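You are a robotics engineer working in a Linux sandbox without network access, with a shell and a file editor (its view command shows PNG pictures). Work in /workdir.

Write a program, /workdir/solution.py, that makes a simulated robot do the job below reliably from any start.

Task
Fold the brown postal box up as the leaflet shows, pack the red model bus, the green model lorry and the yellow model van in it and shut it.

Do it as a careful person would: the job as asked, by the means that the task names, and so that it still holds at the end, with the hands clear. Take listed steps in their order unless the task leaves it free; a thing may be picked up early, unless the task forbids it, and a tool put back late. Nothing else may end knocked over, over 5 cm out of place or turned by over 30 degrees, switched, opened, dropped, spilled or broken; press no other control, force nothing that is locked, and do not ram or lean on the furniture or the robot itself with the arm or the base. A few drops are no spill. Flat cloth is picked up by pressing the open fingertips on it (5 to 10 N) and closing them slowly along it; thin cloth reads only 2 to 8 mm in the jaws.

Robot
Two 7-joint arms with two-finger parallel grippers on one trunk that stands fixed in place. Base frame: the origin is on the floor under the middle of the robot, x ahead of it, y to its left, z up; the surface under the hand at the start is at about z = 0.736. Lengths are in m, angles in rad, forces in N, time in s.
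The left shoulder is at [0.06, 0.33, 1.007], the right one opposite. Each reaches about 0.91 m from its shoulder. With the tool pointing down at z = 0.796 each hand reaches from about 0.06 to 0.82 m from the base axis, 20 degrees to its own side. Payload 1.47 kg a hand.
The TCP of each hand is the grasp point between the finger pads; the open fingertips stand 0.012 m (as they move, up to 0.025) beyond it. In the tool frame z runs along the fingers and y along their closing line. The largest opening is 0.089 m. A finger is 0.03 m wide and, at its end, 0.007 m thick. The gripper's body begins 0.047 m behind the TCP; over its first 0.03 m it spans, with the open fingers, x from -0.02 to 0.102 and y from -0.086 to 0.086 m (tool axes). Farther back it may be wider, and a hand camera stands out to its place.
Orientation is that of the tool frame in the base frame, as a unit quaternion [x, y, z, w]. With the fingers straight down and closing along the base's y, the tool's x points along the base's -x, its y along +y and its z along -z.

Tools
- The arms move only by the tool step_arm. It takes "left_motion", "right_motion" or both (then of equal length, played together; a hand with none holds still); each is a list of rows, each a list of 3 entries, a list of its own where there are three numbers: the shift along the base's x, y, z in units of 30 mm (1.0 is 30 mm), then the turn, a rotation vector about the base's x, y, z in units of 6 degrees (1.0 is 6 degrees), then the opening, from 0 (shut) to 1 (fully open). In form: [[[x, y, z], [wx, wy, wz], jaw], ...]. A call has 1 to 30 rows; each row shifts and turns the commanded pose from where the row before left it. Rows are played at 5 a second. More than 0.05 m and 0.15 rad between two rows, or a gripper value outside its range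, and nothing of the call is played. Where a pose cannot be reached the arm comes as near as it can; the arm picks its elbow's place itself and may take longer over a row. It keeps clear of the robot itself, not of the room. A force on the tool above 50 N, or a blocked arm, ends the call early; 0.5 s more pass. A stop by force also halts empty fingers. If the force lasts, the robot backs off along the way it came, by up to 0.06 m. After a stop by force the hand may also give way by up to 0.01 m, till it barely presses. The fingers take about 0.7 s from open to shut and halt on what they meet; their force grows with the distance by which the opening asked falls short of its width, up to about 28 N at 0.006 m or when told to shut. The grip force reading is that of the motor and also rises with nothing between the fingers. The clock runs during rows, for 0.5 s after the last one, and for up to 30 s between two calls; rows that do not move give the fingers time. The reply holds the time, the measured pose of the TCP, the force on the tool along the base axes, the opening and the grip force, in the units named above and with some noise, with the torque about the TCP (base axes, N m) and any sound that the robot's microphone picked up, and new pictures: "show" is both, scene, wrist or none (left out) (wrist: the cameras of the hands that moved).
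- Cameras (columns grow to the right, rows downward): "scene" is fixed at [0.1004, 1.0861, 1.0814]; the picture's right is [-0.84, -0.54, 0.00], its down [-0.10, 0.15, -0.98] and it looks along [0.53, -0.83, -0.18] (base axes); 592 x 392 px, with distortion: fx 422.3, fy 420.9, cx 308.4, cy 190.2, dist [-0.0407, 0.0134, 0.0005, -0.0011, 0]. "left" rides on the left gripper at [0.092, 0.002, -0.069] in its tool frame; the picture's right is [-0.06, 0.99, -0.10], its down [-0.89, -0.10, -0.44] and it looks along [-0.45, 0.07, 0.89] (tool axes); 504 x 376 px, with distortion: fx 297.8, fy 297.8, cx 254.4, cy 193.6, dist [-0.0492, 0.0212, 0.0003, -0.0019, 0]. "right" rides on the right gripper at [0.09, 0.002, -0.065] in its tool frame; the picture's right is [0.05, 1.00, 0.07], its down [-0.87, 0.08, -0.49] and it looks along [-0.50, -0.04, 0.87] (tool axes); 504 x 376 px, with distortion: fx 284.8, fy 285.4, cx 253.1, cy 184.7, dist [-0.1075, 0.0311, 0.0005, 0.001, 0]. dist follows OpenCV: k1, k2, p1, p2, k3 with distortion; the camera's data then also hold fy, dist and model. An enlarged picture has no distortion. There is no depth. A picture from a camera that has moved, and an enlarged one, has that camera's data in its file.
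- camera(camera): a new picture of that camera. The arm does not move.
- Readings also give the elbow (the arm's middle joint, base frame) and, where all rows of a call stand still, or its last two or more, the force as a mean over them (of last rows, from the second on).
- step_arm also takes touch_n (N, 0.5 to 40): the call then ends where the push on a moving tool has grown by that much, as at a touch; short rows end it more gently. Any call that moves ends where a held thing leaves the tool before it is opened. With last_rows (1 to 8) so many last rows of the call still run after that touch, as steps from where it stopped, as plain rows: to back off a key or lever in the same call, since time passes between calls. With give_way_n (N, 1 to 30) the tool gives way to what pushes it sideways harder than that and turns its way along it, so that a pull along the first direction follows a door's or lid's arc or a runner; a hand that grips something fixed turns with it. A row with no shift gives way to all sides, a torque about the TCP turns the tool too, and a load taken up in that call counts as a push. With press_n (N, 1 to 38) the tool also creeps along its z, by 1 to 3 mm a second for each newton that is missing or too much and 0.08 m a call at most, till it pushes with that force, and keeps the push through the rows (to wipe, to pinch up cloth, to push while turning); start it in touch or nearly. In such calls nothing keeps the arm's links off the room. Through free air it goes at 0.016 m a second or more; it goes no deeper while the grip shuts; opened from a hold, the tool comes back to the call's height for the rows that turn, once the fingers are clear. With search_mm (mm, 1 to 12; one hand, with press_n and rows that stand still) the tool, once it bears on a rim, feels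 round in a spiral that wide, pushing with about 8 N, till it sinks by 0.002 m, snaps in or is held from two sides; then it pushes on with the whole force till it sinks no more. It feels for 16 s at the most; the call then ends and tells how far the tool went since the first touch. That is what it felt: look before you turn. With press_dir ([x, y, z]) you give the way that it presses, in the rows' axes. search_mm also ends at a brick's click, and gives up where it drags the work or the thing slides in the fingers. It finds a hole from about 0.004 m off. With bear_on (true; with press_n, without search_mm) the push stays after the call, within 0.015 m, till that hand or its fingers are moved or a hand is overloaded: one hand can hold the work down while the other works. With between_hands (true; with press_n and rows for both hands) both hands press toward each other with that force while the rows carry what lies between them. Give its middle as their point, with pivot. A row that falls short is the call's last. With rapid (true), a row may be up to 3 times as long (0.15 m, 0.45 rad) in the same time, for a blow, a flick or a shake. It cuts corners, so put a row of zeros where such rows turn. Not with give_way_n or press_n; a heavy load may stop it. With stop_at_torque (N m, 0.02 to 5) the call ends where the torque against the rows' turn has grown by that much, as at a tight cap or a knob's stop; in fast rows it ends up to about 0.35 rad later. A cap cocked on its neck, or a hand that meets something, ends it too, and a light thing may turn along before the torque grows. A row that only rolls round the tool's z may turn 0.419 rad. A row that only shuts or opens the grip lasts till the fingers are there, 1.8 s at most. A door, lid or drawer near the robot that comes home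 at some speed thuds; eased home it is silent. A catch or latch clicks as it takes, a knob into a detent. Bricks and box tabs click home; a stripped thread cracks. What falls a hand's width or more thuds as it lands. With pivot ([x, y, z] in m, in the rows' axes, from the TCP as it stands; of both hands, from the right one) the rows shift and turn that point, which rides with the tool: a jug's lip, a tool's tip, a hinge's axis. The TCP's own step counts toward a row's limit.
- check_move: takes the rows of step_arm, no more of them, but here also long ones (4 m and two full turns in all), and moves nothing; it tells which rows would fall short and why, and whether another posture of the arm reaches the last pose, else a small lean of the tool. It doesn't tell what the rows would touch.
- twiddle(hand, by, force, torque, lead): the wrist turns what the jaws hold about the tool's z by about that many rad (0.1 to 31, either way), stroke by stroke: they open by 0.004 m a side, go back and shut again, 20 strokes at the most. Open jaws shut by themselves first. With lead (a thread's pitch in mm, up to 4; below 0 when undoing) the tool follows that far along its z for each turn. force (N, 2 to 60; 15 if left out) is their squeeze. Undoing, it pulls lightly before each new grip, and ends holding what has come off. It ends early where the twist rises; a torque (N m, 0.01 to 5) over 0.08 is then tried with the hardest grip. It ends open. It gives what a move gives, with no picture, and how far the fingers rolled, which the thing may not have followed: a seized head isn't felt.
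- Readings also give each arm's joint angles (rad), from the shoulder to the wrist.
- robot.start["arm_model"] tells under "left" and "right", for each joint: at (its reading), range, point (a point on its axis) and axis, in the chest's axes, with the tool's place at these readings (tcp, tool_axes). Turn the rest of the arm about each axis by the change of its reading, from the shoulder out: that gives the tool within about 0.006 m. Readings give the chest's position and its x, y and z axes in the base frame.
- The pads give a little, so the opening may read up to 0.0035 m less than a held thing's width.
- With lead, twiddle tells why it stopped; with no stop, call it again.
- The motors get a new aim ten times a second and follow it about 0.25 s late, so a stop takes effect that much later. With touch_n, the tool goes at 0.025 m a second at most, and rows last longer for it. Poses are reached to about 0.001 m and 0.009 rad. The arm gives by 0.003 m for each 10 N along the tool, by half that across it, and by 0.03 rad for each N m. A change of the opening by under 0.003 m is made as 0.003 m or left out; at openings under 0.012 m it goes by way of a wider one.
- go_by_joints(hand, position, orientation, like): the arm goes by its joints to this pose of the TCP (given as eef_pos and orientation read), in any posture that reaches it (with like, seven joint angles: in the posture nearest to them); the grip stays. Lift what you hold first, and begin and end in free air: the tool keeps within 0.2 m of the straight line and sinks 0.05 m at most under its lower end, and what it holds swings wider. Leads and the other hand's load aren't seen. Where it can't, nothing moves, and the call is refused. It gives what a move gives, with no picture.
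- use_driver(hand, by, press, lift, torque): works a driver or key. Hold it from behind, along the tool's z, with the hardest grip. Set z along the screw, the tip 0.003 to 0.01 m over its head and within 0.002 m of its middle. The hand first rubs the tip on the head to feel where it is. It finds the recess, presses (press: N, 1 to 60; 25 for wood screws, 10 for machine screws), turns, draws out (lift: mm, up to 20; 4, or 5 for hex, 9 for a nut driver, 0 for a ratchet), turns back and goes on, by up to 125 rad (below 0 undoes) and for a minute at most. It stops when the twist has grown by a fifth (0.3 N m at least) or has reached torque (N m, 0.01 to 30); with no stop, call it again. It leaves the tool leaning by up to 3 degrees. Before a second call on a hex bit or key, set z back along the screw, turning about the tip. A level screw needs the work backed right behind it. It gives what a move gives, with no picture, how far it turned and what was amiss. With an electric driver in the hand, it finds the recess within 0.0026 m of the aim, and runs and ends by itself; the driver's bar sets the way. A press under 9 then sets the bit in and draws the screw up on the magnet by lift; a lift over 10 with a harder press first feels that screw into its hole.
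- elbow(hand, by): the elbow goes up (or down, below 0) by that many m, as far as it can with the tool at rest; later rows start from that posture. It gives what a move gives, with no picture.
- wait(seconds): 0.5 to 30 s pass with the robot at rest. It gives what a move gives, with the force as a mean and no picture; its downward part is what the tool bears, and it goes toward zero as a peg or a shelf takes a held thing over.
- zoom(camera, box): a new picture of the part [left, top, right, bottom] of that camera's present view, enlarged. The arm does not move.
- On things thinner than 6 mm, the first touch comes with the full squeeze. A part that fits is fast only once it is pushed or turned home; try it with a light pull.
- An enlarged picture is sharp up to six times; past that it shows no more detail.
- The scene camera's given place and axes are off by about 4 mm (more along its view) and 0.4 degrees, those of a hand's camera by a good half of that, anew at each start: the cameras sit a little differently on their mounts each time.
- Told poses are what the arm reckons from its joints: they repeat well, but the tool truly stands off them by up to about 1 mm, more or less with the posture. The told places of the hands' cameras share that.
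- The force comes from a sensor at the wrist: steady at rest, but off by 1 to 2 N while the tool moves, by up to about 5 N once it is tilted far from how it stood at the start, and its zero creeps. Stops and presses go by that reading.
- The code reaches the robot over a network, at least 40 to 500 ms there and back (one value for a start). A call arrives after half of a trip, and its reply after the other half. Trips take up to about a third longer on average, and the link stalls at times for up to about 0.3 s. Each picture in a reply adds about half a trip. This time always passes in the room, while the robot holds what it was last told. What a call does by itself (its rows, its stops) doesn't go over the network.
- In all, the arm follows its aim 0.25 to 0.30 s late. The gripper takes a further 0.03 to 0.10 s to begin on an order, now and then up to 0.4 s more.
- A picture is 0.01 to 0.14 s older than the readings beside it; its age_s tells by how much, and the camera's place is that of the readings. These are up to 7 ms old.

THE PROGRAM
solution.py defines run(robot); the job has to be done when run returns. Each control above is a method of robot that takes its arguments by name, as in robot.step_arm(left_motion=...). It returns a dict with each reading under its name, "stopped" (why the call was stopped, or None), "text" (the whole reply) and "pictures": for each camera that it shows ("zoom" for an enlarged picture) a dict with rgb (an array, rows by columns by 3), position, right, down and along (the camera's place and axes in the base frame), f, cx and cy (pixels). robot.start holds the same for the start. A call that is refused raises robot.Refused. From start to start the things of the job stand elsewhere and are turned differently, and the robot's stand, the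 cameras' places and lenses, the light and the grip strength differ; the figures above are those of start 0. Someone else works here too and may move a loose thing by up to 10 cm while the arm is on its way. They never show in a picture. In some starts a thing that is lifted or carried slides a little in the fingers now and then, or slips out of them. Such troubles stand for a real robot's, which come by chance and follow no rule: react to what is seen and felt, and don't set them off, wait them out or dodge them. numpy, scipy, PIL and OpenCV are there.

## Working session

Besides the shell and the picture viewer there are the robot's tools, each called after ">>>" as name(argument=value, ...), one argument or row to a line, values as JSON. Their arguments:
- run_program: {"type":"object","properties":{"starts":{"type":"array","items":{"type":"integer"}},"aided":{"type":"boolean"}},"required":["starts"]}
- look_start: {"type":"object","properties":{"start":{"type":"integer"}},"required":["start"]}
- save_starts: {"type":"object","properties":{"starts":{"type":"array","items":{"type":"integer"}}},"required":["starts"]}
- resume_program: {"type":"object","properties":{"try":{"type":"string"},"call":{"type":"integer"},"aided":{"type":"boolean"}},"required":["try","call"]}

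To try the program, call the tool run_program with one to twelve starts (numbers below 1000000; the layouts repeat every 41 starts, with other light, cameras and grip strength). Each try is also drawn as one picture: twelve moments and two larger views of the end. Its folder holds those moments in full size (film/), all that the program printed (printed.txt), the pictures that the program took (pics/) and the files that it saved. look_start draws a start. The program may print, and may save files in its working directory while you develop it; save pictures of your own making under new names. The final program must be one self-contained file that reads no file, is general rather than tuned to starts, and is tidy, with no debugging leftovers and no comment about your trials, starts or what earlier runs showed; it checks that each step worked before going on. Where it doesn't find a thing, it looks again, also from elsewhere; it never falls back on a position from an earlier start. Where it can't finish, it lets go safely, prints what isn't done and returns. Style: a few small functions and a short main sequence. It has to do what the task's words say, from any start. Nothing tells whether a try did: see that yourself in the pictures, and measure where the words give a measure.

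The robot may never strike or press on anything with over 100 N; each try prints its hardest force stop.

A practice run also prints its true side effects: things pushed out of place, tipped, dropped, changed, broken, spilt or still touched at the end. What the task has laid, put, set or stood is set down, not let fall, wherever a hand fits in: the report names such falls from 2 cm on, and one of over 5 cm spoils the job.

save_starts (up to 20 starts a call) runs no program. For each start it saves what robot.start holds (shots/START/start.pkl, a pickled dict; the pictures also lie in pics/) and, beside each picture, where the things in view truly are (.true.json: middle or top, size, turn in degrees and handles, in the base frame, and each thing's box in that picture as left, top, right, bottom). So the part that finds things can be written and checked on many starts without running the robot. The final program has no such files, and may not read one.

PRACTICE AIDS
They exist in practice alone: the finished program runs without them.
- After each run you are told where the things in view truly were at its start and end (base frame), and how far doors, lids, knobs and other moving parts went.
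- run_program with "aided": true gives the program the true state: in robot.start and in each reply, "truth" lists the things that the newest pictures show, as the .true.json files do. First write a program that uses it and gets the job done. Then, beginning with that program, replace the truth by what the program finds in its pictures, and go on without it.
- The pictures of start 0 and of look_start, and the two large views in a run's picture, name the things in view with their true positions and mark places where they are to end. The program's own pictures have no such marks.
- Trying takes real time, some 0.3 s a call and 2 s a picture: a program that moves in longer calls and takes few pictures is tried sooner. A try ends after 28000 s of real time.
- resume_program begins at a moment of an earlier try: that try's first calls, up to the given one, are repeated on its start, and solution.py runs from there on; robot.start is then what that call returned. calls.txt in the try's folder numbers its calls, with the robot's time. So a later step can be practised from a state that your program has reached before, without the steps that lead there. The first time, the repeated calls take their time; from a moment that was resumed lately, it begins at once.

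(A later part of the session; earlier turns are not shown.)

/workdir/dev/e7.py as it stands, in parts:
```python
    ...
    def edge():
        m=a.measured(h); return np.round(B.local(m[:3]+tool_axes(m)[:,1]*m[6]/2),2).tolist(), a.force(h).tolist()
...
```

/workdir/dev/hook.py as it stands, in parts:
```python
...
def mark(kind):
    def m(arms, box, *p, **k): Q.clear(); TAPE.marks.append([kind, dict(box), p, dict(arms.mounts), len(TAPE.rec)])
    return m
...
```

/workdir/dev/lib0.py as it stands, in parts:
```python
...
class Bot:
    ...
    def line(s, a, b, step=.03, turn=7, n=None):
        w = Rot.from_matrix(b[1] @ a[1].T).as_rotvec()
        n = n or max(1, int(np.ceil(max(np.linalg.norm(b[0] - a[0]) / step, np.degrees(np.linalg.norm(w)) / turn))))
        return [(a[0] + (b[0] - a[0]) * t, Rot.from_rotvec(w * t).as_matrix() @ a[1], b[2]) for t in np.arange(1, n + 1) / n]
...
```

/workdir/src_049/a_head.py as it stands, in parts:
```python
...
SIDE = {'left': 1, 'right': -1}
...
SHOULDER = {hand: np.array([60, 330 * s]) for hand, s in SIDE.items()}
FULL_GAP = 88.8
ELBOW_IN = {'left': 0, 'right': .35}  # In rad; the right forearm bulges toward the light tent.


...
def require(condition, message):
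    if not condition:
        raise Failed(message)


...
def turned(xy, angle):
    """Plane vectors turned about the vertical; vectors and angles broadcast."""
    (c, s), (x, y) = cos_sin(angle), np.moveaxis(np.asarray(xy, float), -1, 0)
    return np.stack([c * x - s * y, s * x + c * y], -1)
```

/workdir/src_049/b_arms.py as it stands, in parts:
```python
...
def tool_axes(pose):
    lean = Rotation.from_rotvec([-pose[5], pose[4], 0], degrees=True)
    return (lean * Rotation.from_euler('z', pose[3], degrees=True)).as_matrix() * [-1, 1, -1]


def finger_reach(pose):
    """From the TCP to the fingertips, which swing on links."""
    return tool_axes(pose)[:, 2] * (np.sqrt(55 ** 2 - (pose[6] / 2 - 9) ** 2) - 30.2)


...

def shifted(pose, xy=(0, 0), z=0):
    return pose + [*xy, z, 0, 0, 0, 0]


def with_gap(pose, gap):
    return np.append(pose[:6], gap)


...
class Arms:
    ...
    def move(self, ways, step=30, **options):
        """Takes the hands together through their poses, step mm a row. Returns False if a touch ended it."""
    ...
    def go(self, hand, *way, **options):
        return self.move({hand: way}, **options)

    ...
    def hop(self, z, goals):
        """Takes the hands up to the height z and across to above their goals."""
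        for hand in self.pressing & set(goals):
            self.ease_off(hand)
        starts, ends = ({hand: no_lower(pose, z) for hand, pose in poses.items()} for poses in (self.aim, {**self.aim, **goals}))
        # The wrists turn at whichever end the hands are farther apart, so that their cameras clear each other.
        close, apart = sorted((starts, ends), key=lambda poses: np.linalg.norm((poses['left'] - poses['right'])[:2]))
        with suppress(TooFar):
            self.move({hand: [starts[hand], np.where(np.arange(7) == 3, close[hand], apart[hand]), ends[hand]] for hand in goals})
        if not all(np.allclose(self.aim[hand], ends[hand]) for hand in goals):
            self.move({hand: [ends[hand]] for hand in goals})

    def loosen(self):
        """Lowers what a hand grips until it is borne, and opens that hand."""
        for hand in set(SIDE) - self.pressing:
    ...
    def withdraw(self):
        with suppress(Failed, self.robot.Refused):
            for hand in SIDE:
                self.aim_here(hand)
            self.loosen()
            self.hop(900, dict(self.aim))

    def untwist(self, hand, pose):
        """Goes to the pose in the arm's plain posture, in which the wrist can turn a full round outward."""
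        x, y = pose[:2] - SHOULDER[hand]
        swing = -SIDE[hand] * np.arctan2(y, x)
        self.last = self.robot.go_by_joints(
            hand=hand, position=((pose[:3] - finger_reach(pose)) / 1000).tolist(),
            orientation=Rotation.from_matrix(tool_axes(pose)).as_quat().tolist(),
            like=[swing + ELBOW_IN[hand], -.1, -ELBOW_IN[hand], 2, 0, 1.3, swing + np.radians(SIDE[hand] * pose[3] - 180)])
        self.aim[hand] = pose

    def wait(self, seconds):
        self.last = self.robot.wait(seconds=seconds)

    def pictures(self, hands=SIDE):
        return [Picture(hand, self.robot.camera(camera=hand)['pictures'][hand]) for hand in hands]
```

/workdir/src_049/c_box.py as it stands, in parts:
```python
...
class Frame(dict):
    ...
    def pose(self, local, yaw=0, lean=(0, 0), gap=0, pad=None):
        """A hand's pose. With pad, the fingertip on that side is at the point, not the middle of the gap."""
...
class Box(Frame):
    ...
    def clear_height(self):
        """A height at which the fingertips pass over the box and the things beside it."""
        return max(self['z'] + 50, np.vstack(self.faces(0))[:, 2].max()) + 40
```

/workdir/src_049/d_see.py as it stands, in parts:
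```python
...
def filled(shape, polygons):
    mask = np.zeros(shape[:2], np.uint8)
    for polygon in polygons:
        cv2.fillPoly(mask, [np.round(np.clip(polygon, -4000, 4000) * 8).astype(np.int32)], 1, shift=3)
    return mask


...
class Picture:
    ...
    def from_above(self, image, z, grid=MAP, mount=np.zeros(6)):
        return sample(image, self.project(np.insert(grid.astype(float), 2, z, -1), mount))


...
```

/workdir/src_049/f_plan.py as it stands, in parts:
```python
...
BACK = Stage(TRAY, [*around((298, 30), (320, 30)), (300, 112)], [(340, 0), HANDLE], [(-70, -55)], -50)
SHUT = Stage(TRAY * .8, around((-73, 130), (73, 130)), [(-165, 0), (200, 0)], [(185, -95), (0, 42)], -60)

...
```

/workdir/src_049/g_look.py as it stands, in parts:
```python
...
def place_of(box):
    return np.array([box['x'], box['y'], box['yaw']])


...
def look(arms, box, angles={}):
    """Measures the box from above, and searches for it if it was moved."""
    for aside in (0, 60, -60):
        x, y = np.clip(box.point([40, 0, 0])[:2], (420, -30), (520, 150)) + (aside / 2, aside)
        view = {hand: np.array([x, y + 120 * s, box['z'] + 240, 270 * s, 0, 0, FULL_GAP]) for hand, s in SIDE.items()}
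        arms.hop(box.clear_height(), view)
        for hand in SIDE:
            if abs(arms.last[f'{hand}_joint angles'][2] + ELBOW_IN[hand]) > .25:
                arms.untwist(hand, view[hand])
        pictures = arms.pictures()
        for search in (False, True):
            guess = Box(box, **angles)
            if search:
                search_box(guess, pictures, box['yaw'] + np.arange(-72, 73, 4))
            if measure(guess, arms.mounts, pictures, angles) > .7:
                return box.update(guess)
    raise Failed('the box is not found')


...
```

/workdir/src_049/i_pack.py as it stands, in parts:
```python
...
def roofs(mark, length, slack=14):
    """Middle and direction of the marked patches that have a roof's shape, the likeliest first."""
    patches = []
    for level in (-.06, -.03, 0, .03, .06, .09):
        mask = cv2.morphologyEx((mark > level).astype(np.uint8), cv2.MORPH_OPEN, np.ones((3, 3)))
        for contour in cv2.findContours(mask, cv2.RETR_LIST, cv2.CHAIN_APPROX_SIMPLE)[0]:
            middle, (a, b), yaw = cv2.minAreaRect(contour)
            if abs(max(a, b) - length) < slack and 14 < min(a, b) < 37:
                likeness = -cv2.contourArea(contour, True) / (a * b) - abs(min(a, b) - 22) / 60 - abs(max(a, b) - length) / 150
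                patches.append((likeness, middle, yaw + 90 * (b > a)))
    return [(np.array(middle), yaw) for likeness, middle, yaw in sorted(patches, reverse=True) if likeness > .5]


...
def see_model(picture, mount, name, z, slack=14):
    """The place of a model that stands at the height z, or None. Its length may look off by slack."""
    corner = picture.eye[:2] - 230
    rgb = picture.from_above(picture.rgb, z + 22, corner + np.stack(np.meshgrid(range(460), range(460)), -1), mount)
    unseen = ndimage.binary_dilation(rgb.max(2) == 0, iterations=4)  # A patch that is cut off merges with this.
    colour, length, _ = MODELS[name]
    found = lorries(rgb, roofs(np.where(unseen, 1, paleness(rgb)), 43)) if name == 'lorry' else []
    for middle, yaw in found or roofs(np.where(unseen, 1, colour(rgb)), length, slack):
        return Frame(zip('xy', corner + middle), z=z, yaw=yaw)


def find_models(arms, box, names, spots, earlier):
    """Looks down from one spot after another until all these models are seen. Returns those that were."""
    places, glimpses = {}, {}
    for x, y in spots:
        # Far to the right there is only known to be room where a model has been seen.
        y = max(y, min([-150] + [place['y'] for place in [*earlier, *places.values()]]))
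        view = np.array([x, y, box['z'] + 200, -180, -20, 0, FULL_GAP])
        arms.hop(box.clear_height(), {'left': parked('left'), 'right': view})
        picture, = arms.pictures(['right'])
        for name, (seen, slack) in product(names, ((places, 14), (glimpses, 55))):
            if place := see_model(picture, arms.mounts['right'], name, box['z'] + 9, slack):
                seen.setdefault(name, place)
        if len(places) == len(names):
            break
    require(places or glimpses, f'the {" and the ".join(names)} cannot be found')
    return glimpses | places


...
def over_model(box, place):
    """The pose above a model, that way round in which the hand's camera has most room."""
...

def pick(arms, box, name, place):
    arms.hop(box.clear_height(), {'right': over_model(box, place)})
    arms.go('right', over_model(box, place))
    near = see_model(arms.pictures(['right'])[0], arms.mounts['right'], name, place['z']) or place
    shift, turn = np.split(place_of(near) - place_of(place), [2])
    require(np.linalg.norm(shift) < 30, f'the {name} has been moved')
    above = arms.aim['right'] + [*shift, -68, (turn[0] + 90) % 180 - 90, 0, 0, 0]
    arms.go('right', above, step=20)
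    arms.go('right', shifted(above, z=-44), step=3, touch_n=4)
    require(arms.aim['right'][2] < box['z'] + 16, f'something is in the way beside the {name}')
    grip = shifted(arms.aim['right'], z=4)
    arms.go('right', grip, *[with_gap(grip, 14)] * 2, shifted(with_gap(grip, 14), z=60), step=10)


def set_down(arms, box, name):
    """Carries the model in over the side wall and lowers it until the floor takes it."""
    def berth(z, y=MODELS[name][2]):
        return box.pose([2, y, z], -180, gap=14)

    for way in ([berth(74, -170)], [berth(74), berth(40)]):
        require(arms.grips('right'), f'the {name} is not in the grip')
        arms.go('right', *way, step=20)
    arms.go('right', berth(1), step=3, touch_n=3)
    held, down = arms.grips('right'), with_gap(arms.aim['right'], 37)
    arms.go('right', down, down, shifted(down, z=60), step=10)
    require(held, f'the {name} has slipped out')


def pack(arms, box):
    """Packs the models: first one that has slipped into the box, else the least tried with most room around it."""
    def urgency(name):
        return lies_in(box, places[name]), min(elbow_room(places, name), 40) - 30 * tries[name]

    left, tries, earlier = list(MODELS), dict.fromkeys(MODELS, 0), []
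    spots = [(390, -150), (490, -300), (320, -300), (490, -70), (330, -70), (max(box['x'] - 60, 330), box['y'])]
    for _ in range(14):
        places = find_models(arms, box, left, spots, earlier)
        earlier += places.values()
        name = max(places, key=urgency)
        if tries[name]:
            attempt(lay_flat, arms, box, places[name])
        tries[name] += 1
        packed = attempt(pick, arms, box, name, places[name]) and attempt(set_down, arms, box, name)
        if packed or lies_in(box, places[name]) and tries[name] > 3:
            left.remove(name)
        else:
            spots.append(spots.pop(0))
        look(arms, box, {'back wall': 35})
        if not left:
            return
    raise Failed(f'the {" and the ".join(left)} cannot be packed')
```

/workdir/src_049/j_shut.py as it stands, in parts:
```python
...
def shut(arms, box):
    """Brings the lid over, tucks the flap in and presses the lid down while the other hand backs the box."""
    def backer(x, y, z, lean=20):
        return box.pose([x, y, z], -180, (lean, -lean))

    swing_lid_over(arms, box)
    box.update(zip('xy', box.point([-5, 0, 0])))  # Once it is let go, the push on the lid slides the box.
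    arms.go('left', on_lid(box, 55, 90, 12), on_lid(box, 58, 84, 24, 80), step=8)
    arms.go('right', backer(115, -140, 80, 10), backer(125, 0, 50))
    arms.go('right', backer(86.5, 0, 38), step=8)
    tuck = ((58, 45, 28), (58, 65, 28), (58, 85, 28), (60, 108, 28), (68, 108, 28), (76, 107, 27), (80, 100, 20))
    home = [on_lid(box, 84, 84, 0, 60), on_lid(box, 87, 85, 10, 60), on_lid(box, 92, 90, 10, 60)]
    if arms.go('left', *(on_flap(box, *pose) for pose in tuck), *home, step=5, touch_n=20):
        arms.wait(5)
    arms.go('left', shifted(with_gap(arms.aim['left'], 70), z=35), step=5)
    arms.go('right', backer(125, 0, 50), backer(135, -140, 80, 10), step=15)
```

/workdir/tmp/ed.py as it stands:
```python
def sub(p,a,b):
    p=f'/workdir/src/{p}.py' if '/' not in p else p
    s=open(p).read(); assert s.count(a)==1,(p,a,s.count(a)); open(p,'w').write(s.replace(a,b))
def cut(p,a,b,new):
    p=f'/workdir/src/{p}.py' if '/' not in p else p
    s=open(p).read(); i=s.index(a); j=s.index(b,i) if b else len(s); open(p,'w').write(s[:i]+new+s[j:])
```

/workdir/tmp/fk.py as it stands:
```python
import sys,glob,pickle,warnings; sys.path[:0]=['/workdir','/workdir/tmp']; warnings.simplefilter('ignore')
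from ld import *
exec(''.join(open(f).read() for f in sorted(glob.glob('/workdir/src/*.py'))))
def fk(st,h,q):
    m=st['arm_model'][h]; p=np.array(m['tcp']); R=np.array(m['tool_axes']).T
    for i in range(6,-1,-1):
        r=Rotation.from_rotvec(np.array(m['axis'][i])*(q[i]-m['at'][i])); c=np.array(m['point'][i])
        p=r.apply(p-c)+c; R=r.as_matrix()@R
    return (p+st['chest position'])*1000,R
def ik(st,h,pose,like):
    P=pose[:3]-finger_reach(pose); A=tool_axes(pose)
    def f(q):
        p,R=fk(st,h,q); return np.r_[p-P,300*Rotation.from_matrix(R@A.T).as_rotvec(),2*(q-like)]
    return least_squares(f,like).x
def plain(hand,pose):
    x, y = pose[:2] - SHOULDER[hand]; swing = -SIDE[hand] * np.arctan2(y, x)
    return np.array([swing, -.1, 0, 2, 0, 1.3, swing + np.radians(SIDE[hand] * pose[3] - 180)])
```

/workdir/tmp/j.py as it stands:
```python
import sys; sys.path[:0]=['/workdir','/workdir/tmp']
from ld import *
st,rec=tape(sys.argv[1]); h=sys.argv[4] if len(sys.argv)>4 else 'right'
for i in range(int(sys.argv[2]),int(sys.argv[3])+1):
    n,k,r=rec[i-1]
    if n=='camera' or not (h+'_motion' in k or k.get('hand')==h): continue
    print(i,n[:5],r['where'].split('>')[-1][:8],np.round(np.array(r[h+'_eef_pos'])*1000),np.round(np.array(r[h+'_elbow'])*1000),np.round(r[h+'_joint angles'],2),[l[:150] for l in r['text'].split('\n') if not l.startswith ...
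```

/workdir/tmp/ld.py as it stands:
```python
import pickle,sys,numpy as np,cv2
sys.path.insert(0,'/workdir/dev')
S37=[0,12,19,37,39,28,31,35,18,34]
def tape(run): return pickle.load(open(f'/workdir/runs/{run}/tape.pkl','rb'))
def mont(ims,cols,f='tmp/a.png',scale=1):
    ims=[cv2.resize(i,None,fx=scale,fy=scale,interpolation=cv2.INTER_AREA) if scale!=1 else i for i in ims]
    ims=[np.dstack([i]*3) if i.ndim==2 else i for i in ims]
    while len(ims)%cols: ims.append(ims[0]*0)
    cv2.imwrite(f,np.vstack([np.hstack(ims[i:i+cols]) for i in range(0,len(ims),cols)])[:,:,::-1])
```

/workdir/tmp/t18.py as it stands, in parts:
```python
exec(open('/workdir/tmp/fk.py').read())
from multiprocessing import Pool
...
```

```bash
cd /workdir && python3 - <<'E'
exec(open('tmp/ed.py').read())
sub('a_head',"ELBOW_IN = {'left': 0, 'right': .35}  # In rad; the right forearm bulges toward the light tent.\n","")
sub('b_arms','''def shifted(pose''','''def plain_posture(hand, pose):
    """Rough joint angles for a pose, with the elbow up and the wrist free to turn a full round outward."""
    x, y = pose[:2] - SHOULDER[hand]
    swing, stretch = -SIDE[hand] * np.arctan2(y, x), np.interp(np.hypot(x, y), [300, 700], [-.4, .9])
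    joints = np.array([swing, stretch, 0, 2 - stretch, 0, 1.2, swing + np.radians(SIDE[hand] * pose[3] - 180)])
    # The right forearm bulges toward the light tent, so that elbow is tucked in for a long reach ahead.
    return joints + np.array([.43, .1, -.75, 0, .7, .1, -.3]) * (hand == 'right' and stretch > .6 and swing < .6)


def shifted(pose''')
sub('b_arms','''            self.move({hand: [ends[hand]] for hand in goals})
''','''            self.move({hand: [ends[hand]] for hand in goals})
        if 'right' in goals:
            self.mind_elbow('right')
''')
cut('b_arms','    def untwist','    def wait','''    def untwist(self, hand, pose):
        """Goes to the pose in the arm's plain posture."""
        self.last = self.robot.go_by_joints(
            hand=hand, position=((pose[:3] - finger_reach(pose)) / 1000).tolist(),
            orientation=Rotation.from_matrix(tool_axes(pose)).as_quat().tolist(), like=plain_posture(hand, pose).tolist())
        self.aim[hand] = pose

    def mind_elbow(self, hand):
        """Brings the elbow back if it has wandered."""
        if abs(self.last[f'{hand}_joint angles'][2] - plain_posture(hand, self.aim[hand])[2]) > .3:
            with suppress(self.robot.Refused):
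                self.untwist(hand, self.aim[hand])

''')
cut('g_look','''        for hand in SIDE:
            if abs(arms.last''','        pictures = arms.pictures()\n        for search',"        arms.mind_elbow('left')\n")
sub('i_pack','''            if abs(max(a, b) - length) < slack and 14 < min(a, b) < 37:
''','''            fits = abs(max(a, b) - length) < slack and 14 < min(a, b) < 37
            if fits and np.percentile(mark[filled(mark.shape, [contour]) > 0], 90) > -.01:
''')
sub('i_pack','''    unseen = ndimage.binary_dilation(rgb.max(2) == 0, iterations=4)  # A patch that is cut off merges with this.
''','''    # A patch that the picture's rim or a finger cuts off merges with what is unseen.
    unseen = ndimage.binary_dilation((rgb.max(2) == 0) | ndimage.binary_opening(rgb.max(2) < 30, iterations=9), iterations=4)
''')
sub('i_pack',"-180, -20, 0, FULL_GAP])","-180, max((300 - x) / 5, -20), 0, FULL_GAP])")
cut('i_pack','def pick(','def set_down','''def look_closely(arms, name, place):
    """Measures a model again from just above, and more steeply if glare hides its colour."""
    above = arms.aim['right']
    ahead = turned((1, 0), above[3])
    for view in (above, above + [*25 * ahead, 0, 0, *18 * ahead, 0]):
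        arms.go('right', view)
        if near := see_model(arms.pictures(['right'])[0], arms.mounts['right'], name, place['z']):
            return near
    return place


def pick(arms, box, name, place):
    above = over_model(box, place)
    arms.hop(box.clear_height(), {'right': above})
    arms.go('right', above)
    arms.mind_elbow('right')
    shift, turn = np.split(place_of(look_closely(arms, name, place)) - place_of(place), [2])
    require(np.linalg.norm(shift) < 30, f'the {name} has been moved')
    above = above + [*shift, -68, (turn[0] + 90) % 180 - 90, 0, 0, 0]
    arms.go('right', shifted(above, z=20), above, step=20)
    for gap in (36, 30):  # The fingers are thicker above their tips, and may need to close in to pass a neighbour.
        arms.go('right', with_gap(arms.aim['right'], gap), with_gap(shifted(above, z=-44), gap), step=3, touch_n=4)
        grip = shifted(arms.aim['right'], z=4)
        arms.go('right', grip)
        if not box['z'] + 20 < grip[2] < box['z'] + 31:
            break
    require(grip[2] < box['z'] + 27, f'something is in the way beside the {name}')
    arms.go('right', *[with_gap(grip, 14)] * 2, shifted(with_gap(grip, 14), z=60), step=10)


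''')
sub('i_pack','''def pack(arms, box):''','''def pack(arms, box, table):''')
sub('i_pack','''    spots = [(390, -150), (490, -300), (320, -300), (490, -70), (330, -70), (max(box['x'] - 60, 330), box['y'])]
''','''    spots = [(table.edge[0] + depth, y) for depth, y in ((150, -150), (250, -300), (70, -300), (270, -70), (70, -70))]
    spots.append((box['x'] - 60, box['y']))
''')
sub('i_pack','''        y = max(y, min(''','''        x, y = np.clip(x, 340, 620), max(y, min(''')
sub('z_main','pack(arms, box)','pack(arms, box, table)')
E
./mk2 0 && python3 tmp/t13.py 046 047 048 049; python3 tmp/j.py 049_start3 355 370 right
```

```text
046_start10 289 van 55 [83. 24.]; 046_start10 304 lorry 55 [78. 70.]; 046_start10 304 van 55 [84. 24.]; 046_start11 315 lorry 55 [273.  91.]; 046_start11 315 van 55 [279. 150.]; 046_start11 318 bus pick [ 75. 138.]; 046_start11 323 van 55 [276. 150.]; 046_start11 334 lorry 55 [23.  1.]; 046_start11 334 van 55 [278. 150.]; 046_start11 345 lorry 55 [261.  47.]; 046_start11 345 van 55 [269. 102.]; 046_start11 356 van 55 [276. 150.]; 046_start11 367 lorry 55 [22.  0.]; 046_start11 367 van 55 [278. 150.]; 046_start11 378 lorry 55 [268. 105.]; 046_start11 378 van 55 [278. 150.]; 046_start11 389 lorry 55 [270. 105.]; 046_start11 389 van 55 [280. 151.]; 046_start11 400 lorry 55 [23.  1.]; 046_start11 403 bus pick [ 77. 137.]; 046_start11 408 lorry 55 [269. 106.]; 046_start11 408 van 55 [279. 151.]; 046_start11 430 lorry 55 [272. 100.]; 046_start11 430 van 55 [280. 150.]; 046_start13 319 van 55 [79. 22.]; 046_start14 285 bus 55 [ 75. 118.]; 046_start14 285 lorry 55 [238. 160.]; 046_start14 285 van 55 [76. 35.]; 046_start15 271 bus 55 [ 76. 111.]; 046_start15 271 van 55 [153. 152.]; 046_start15 286 bus 55 [ 75. 116.]; 046_start15 286 lorry 55 [75. 70.];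 046_start15 286 van 55 [155. 152.]; 046_start15 291 van pick None; /046_start2 294 van 55 [86. 16.]; /046_start2 309 bus 55 [ 83. 101.]; /046_start2 309 van 55 [86. 18.]; 046_start20 264 lorry 55 [22.  0.]; 046_start20 294 bus 55 [ 79. 108.]; 046_start20 294 lorry 55 [79. 64.]; 046_start20 294 van 55 [167. 334.]; 047_start11 321 lorry 55 [22.  1.]; 047_start11 355 bus 55 [ 81. 114.]; 047_start11 355 lorry 55 [76. 70.]; 047_start11 355 van 55 [277. 150.]; 047_start13 357 van 55 [81. 30.]; 047_start13 374 lorry 55 [78. 70.]; 047_start13 374 van 55 [82. 26.]; 047_start16 312 bus 55 [142. 374.]; 047_start16 312 lorry 55 [270.  71.]; 047_start21 325 lorry 55 [207. 456.]; 047_start25 273 bus 55 [103.  72.]; 047_start25 278 lorry pick None; 047_start25 290 bus 14 [101.  69.]; 047_start25 290 bus 55 [101.  69.]; 047_start25 290 lorry 14 [ 53. 284.]; 047_start25 290 lorry 55 [ 53. 284.]; 047_start26 286 van 55 [197.  29.]; 047_start26 303 lorry 55 [80. 70.]; 047_start26 303 van 55 [197.  27.]; 047_start26 321 van 55 [83. 29.]; 047_start30 267 van 14 [ 57. 251.]; 047_start30 267 van 55 [ 57. 251.]; 047_start30 269 lorry 55 [22.  6.]; 047_start30 272 van pick None; 047_start30 284 van 55 [128.  53.]; 047_start30 299 van 14 [130.  51.]; 047_start30 299 van 55 [130.  51.]; 047_start30 302 lorry pick None; 048_start14 226 lorry 55 [ 7. 20.]; 049_start22 344 lorry 55 [56. 62.]; /049_start3 324 van pick None; 049_start32 320 van 55 [70. 46.]; 049_start32 346 van 55 [72. 76.]; 049_start32 406 van 55 [70. 46.]; 049_start32 459 bus 55 [83. 24.]; 049_start32 459 lorry 55 [81. 33.]; 049_start32 459 van 55 [35. 33.]; 049_start32 468 bus pick [13.  3.]; 049_start34 358 bus 14 [59. 87.]; 049_start34 358 bus 55 [59. 87.]; 049_start34 382 van pick None; 049_start34 396 van pick None; 049_start36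 321 van 55 [281. 292.]; 049_start36 347 bus 55 [78. 94.]; 049_start36 347 van 55 [237. 162.]; 049_start36 351 lorry 55 [381. 153.]; 049_start36 351 van 55 [350. 235.]; 049_start36 376 van 55 [305. 257.]; 049_start37 322 bus 55 [ 75. 115.]; 049_start37 322 van 55 [74. 30.]; 049_start38 288 van pick [106.  59.]; 049_start38 321 bus 55 [83. 26.]; 049_start38 321 lorry 55 [132. 359.]; 049_start38 321 van 55 [76. 84.]; 049_start39 326 bus 55 [342.  16.]; 049_start39 344 bus 55 [ 51. 108.]; 049_start39 360 bus 55 [ 51. 109.]
[(('bus', 'pick', False), 3), (('bus', 'pick', True), 52), (('bus', 14, False), 2), (('bus', 14, None), 113), (('bus', 14, True), 154), (('bus', 55, False), 17), (('bus', 55, None), 94), (('bus', 55, True), 158), (('lorry', 'pick', None), 2), (('lorry', 'pick', True), 36), (('lorry', 14, False), 1), (('lorry', 14, None), 129), (('lorry', 14, True), 139), (('lorry', 55, False), 27), (('lorry', 55, None), 100), (('lorry', 55, True), 142), (('van', 'pick', False), 1), (('van', 'pick', None), 5), (('van', 'pick', True), 32), (('van', 14, False), 2), (('van', 14, None), 153), (('van', 14, True), 114), (('van', 55, False), 38), (('van', 55, None), 114), (('van', 55, True), 117)]
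355 step_ approach [321.  86. 830.] [ 112. -245. 1287.] [ 1.09  0.17 -0.14  2.36  0.96  0.44 -0.26] []
356 step_ swing_li [322.  86. 814.] [ 114. -231. 1282.] [ 1.17  0.21 -0.21  2.35  1.05  0.44 -0.34] []
357 step_ swing_li [322.  86. 813.] [ 115. -230. 1282.] [ 1.16  0.22 -0.2   2.35  1.08  0.43 -0.37] []
359 step_ swing_li [339.  40. 819.] [ 113. -255. 1290.] [ 1.1   0.14 -0.24  2.43  1.02  0.48 -0.41] []
360 step_ swing_li [368. -13. 854.] [ 101. -298. 1300.] [ 1.01 -0.   -0.33  2.48  0.82  0.59 -0.37] []
361 go_by swing_li [378. -19. 860.] [ 106. -288. 1298.] [ 1.01  0.03 -0.32  2.37  0.41  0.7   0.01] []
364 step_ shut [485. 208. 810.] [ 278. -128. 1026.] [0.73 1.33 0.07 0.41 0.37 1.59 0.36] ['right hand out of reach, approached as far as the arm can: row 11 (row 11: the arm is stretched; short by 0.009 m and 0.017 rad)']
365 step_ shut [446. 203. 795.] [ 260. -137. 1113.] [0.75 1.03 0.07 1.   0.41 1.32 0.28] []
369 step_ shut [477. 215. 806.] [ 276. -126. 1026.] [0.74 1.33 0.12 0.43 0.34 1.58 0.37] ['right hand out of reach, approached as far as the arm can: row 3 (row 3: the arm is stretched; short by 0.007 m and 0.0 rad)']
370 step_ look [475. 213. 852.] [ 278. -132. 1051.] [0.67 1.26 0.37 0.47 0.11 1.61 0.46] ['right hand out of reach, approached as far as the arm can: row 2 (row 2: the arm is stretched; short by 0.01 m and 0.0 rad)']
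```

```bash
cd /workdir && python3 - <<'E'
exec(open('tmp/ed.py').read())
cut('i_pack','    corner = picture.eye','    colour, length, _','''    corner, above_fingers = picture.eye[:2] - 230, picture.rgb[:int(.69 * len(picture.rgb))]
    rgb = picture.from_above(above_fingers, z + 22, corner + np.stack(np.meshgrid(range(460), range(460)), -1), mount)
    unseen = ndimage.binary_dilation(rgb.max(2) == 0, iterations=4)  # A patch that is cut off merges with this.
''')
s=open('src/j_shut.py').read().replace('backer(125, 0, 50)','backer(114, 0, 48)'); open('src/j_shut.py','w').write(s)
sub('f_plan','[(185, -95), (0, 42)]','[(188, -92), (0, 42)]')
E
./mk2 0 && python3 tmp/t13.py 046 047 048 049
```

```text
046_start11 318 bus pick [4. 4.]; 046_start11 334 lorry 55 [23.  1.]; 046_start11 345 lorry 55 [24.  1.]; 046_start11 367 lorry 55 [23.  1.]; 046_start11 389 lorry 55 [23.  1.]; 046_start11 400 lorry 55 [23.  1.]; 046_start11 408 lorry 55 [23.  1.]; 046_start15 291 van pick None; 046_start16 313 bus pick None; 046_start20 264 lorry 55 [22.  0.]; 047_start11 321 lorry 55 [22.  1.]; 047_start16 318 bus pick None; 047_start25 278 lorry pick None; 047_start30 272 van pick None; 047_start30 302 lorry pick None; 048_start14 8 lorry 55 [26.  5.]; 048_start14 46 lorry 55 [26.  5.]; 048_start14 85 lorry 55 [26.  5.]; 048_start14 123 lorry 55 [26.  5.]; 048_start14 160 lorry 55 [26.  4.]; 048_start14 193 lorry 55 [26.  4.]; 048_start14 226 lorry 55 [ 7. 20.]; /049_start3 324 van pick None; 049_start32 346 lorry 55 [23.  2.]; 049_start32 468 bus pick [13.  3.]; 049_start34 382 van pick None; 049_start34 396 van pick None; 049_start38 288 van pick None; 049_start39 326 lorry 14 [50.  5.]; 049_start39 326 lorry 55 [50.  5.]; 049_start39 344 lorry 14 [50.  4.]; 049_start39 344 lorry 55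 [50.  4.]
[(('bus', 'pick', False), 2), (('bus', 'pick', None), 2), (('bus', 'pick', True), 51), (('bus', 14, None), 131), (('bus', 14, True), 138), (('bus', 55, None), 129), (('bus', 55, True), 140), (('lorry', 'pick', None), 2), (('lorry', 'pick', True), 36), (('lorry', 14, False), 2), (('lorry', 14, None), 150), (('lorry', 14, True), 117), (('lorry', 55, False), 18), (('lorry', 55, None), 132), (('lorry', 55, True), 119), (('van', 'pick', None), 6), (('van', 'pick', True), 32), (('van', 14, None), 175), (('van', 14, True), 94), (('van', 55, None), 172), (('van', 55, True), 97)]
```

```bash
cd /workdir && cat > tmp/pics.py <<'E'
exec(open('/workdir/tmp/fk.py').read())
ims=[]
for a in sys.argv[1:]:
    run,c=a.split(':'); st,rec=tape(run.replace('_','_start'))
    for c in map(int,c.split(',')):
        im=np.array(next(iter(rec[c-1][2]['pictures'].values()))['rgb']); cv2.putText(im,f'{run} {c}',(5,20),0,.6,(255,0,255),2); cv2.line(im,(0,259),(20,259),(255,0,255)); ims.append(im)
mont(ims,3)
E
python3 tmp/pics.py 046_16:313 049_39:326,344 049_32:346 049_1:294 049_22:309
```

```text
(no output)
```

View /workdir/tmp/a.png

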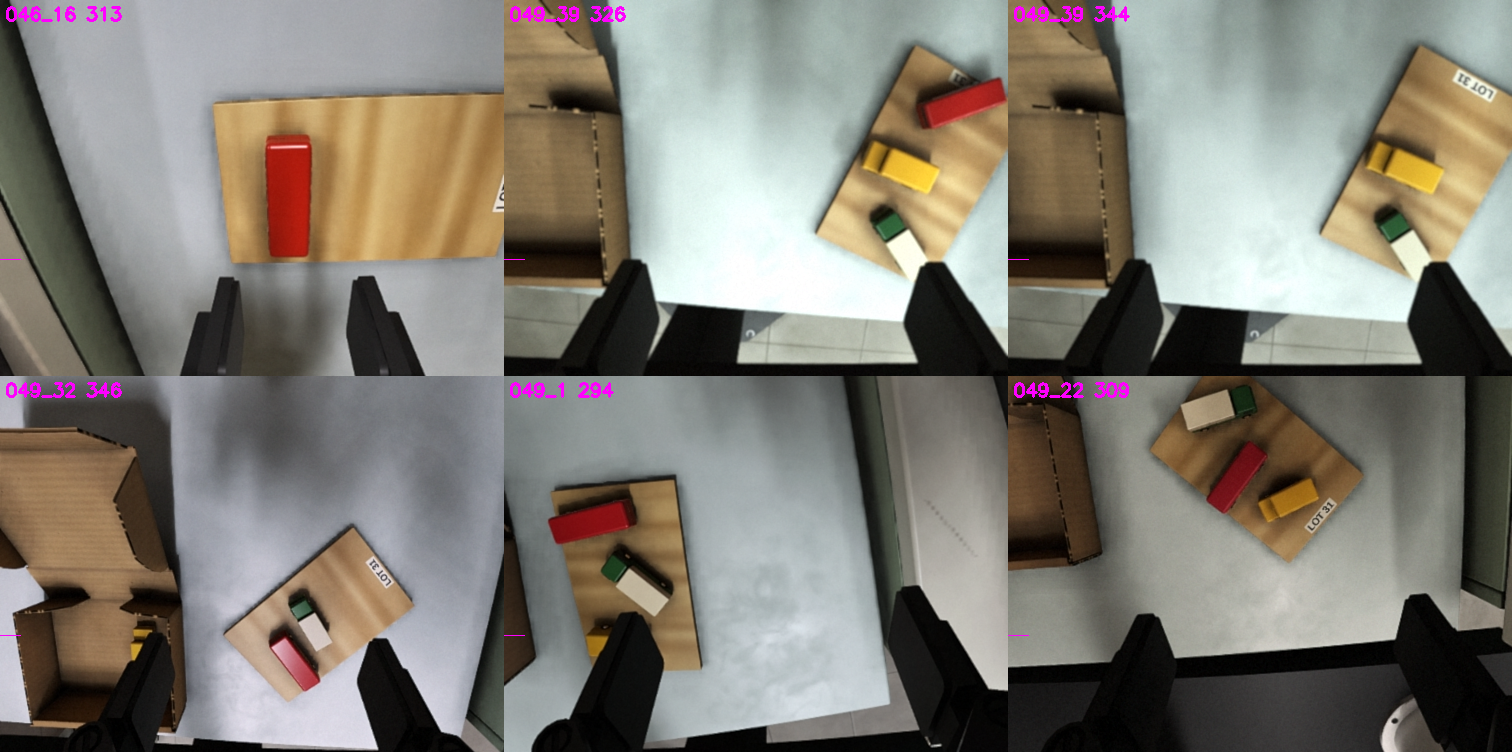

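```bash
cd /workdir && python3 - <<'E'
exec(open('tmp/ed.py').read())
cut('i_pack','    corner, above_fingers','    colour, length, _','''    corner = picture.eye[:2] - 230
    rgb = picture.from_above(picture.rgb, z + 22, corner + np.stack(np.meshgrid(range(460), range(460)), -1), mount)
    # A patch that the picture's rim or a black finger cuts off merges with what is unseen.
    black = ndimage.binary_opening(rgb.max(2) < 45, iterations=8, border_value=1) | (rgb.max(2) == 0)
    unseen = ~ndimage.binary_erosion(ndimage.binary_fill_holes(~black), iterations=4)
''')
E
./mk2 0 && python3 tmp/t13.py 046 047 048 049
```

```text
/046_start1 267 van 55 [32.  6.]; 046_start11 318 bus pick [4. 4.]; 046_start11 334 lorry 55 [23.  1.]; 046_start11 345 lorry 55 [24.  1.]; 046_start11 400 lorry 55 [23.  1.]; 046_start15 291 van pick None; 046_start20 264 lorry 55 [22.  0.]; 047_start11 321 lorry 55 [22.  1.]; 047_start25 278 lorry pick None; 047_start30 272 van pick None; 047_start30 302 lorry pick None; 048_start14 226 lorry 55 [ 7. 20.]; /049_start3 324 van pick None; 049_start32 468 bus pick [13.  3.]; 049_start34 382 van pick None; 049_start34 396 van pick None; 049_start38 288 van pick None; 049_start39 344 lorry 14 [50.  4.]; 049_start39 344 lorry 55 [50.  4.]
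[(('bus', 'pick', False), 2), (('bus', 'pick', True), 53), (('bus', 14, None), 120), (('bus', 14, True), 149), (('bus', 55, None), 117), (('bus', 55, True), 152), (('lorry', 'pick', None), 2), (('lorry', 'pick', True), 36), (('lorry', 14, False), 1), (('lorry', 14, None), 133), (('lorry', 14, True), 135), (('lorry', 55, False), 7), (('lorry', 55, None), 124), (('lorry', 55, True), 138), (('van', 'pick', None), 6), (('van', 'pick', True), 32), (('van', 14, None), 162), (('van', 14, True), 107), (('van', 55, False), 1), (('van', 55, None), 157), (('van', 55, True), 111)]
```

```bash
cd /workdir && python3 - <<'E'
exec(open('tmp/ed.py').read())
cut('i_pack','def look_closely','    for gap in (36, 30)','''def look_closely(arms, box, name, place):
    """Measures a model again from just above, and more steeply if glare hides its colour."""
    above = over_model(box, place)
    ahead = turned((1, 0), above[3])
    arms.hop(box.clear_height(), {'right': above})
    for view in (above, above + [*25 * ahead, 0, 0, *18 * ahead, 0]):
        arms.go('right', view)
        arms.mind_elbow('right')
        if near := see_model(arms.pictures(['right'])[0], arms.mounts['right'], name, place['z']):
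            return near
    return place


def pick(arms, box, name, place):
    near = look_closely(arms, box, name, place)
    if np.linalg.norm((place_of(near) - place_of(place))[:2]) > 20:
        near = look_closely(arms, box, name, near)
    above = near.pose([0, 0, 32], 180 * round((arms.aim['right'][3] - near['yaw']) / 180), gap=36)
    arms.go('right', shifted(above, z=30), above, step=20)
''')
E
./mk2 0 && sed -n '/^def over_model/,$p' src/i_pack.py
```

```text
def over_model(box, place):
    """The pose above a model, that way round in which the hand's camera has most room."""
    def room(yaw):
        camera = place.point([0, 0, 0])[:2] + turned((-95, 0), yaw)
        return min(np.linalg.norm(camera - box.point([170, 0, 0])[:2]) - 150, camera[1] + 400, camera[0] - 230)

    yaw = max(place['yaw'] % -180 + np.array([0, -180]), key=lambda yaw: room(yaw) - 1000 * (yaw < -310))
    return place.pose([0, 0, 100], yaw - place['yaw'], gap=36)


def lay_flat(arms, box, place):
    """Strokes the fingertips over a model, which tips it if it has come to stand on end."""
    above = with_gap(over_model(box, place), 14)
    stroke = turned((55, 0), (place['yaw'] + 90) % 180 - 90)
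    arms.hop(box.clear_height(), {'right': shifted(above, -stroke)})
    arms.go('right', shifted(above, -stroke, -52), shifted(above, stroke, -52), step=5, touch_n=4)


def lies_in(box, place):
    return (abs(turned((place_of(place) - place_of(box))[:2], -box['yaw'])) < (65, 82)).all()


def look_closely(arms, box, name, place):
    """Measures a model again from just above, and more steeply if glare hides its colour."""
    above = over_model(box, place)
    ahead = turned((1, 0), above[3])
    arms.hop(box.clear_height(), {'right': above})
    for view in (above, above + [*25 * ahead, 0, 0, *18 * ahead, 0]):
        arms.go('right', view)
        arms.mind_elbow('right')
        if near := see_model(arms.pictures(['right'])[0], arms.mounts['right'], name, place['z']):
            return near
    return place


def pick(arms, box, name, place):
    near = look_closely(arms, box, name, place)
    if np.linalg.norm((place_of(near) - place_of(place))[:2]) > 20:
        near = look_closely(arms, box, name, near)
    above = near.pose([0, 0, 32], 180 * round((arms.aim['right'][3] - near['yaw']) / 180), gap=36)
    arms.go('right', shifted(above, z=30), above, step=20)
    for gap in (36, 30):  # The fingers are thicker above their tips, and may need to close in to pass a neighbour.
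        arms.go('right', with_gap(arms.aim['right'], gap), with_gap(shifted(above, z=-44), gap), step=3, touch_n=4)
        grip = shifted(arms.aim['right'], z=4)
        arms.go('right', grip)
        if not box['z'] + 20 < grip[2] < box['z'] + 31:
            break
    require(grip[2] < box['z'] + 27, f'something is in the way beside the {name}')
    arms.go('right', *[with_gap(grip, 14)] * 2, shifted(with_gap(grip, 14), z=60), step=10)


def set_down(arms, box, name):
    """Carries the model in over the side wall and lowers it until the floor takes it."""
    def berth(z, y=MODELS[name][2]):
        return box.pose([2, y, z], -180, gap=14)

    for way in ([berth(74, -170)], [berth(74), berth(40)]):
        require(arms.grips('right'), f'the {name} is not in the grip')
        arms.go('right', *way, step=20)
    arms.go('right', berth(1), step=3, touch_n=3)
    held, down = arms.grips('right'), with_gap(arms.aim['right'], 37)
    arms.go('right', down, down, shifted(down, z=60), step=10)
    require(held, f'the {name} has slipped out')


def pack(arms, box, table):
    """Packs the models: first one that has slipped into the box, else the least tried with most room around it."""
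    def urgency(name):
        return lies_in(box, places[name]), min(elbow_room(places, name), 40) - 30 * tries[name]

    left, tries, earlier = list(MODELS), dict.fromkeys(MODELS, 0), []
    spots = [(table.edge[0] + depth, y) for depth, y in ((150, -150), (250, -300), (70, -300), (270, -70), (70, -70))]
    spots.append((box['x'] - 60, box['y']))
    for _ in range(14):
        places = find_models(arms, box, left, spots, earlier)
        earlier += places.values()
        name = max(places, key=urgency)
        if tries[name]:
            attempt(lay_flat, arms, box, places[name])
        tries[name] += 1
        packed = attempt(pick, arms, box, name, places[name]) and attempt(set_down, arms, box, name)
        if packed or lies_in(box, places[name]) and tries[name] > 3:
            left.remove(name)
        else:
            spots.append(spots.pop(0))
        look(arms, box, {'back wall': 35})
        if not left:
            return
    raise Failed(f'the {" and the ".join(left)} cannot be packed')
```

```bash
cd /workdir && python3 - <<'E'
exec(open('tmp/ed.py').read())
sub('i_pack',"    ahead = turned((1, 0), above[3])\n","")
sub('i_pack',"above + [*25 * ahead, 0, 0, *18 * ahead, 0]","shifted(above, turned((40, 0), above[3]), 60)")
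E
./mk2 0 && echo built
```

```text
built
```

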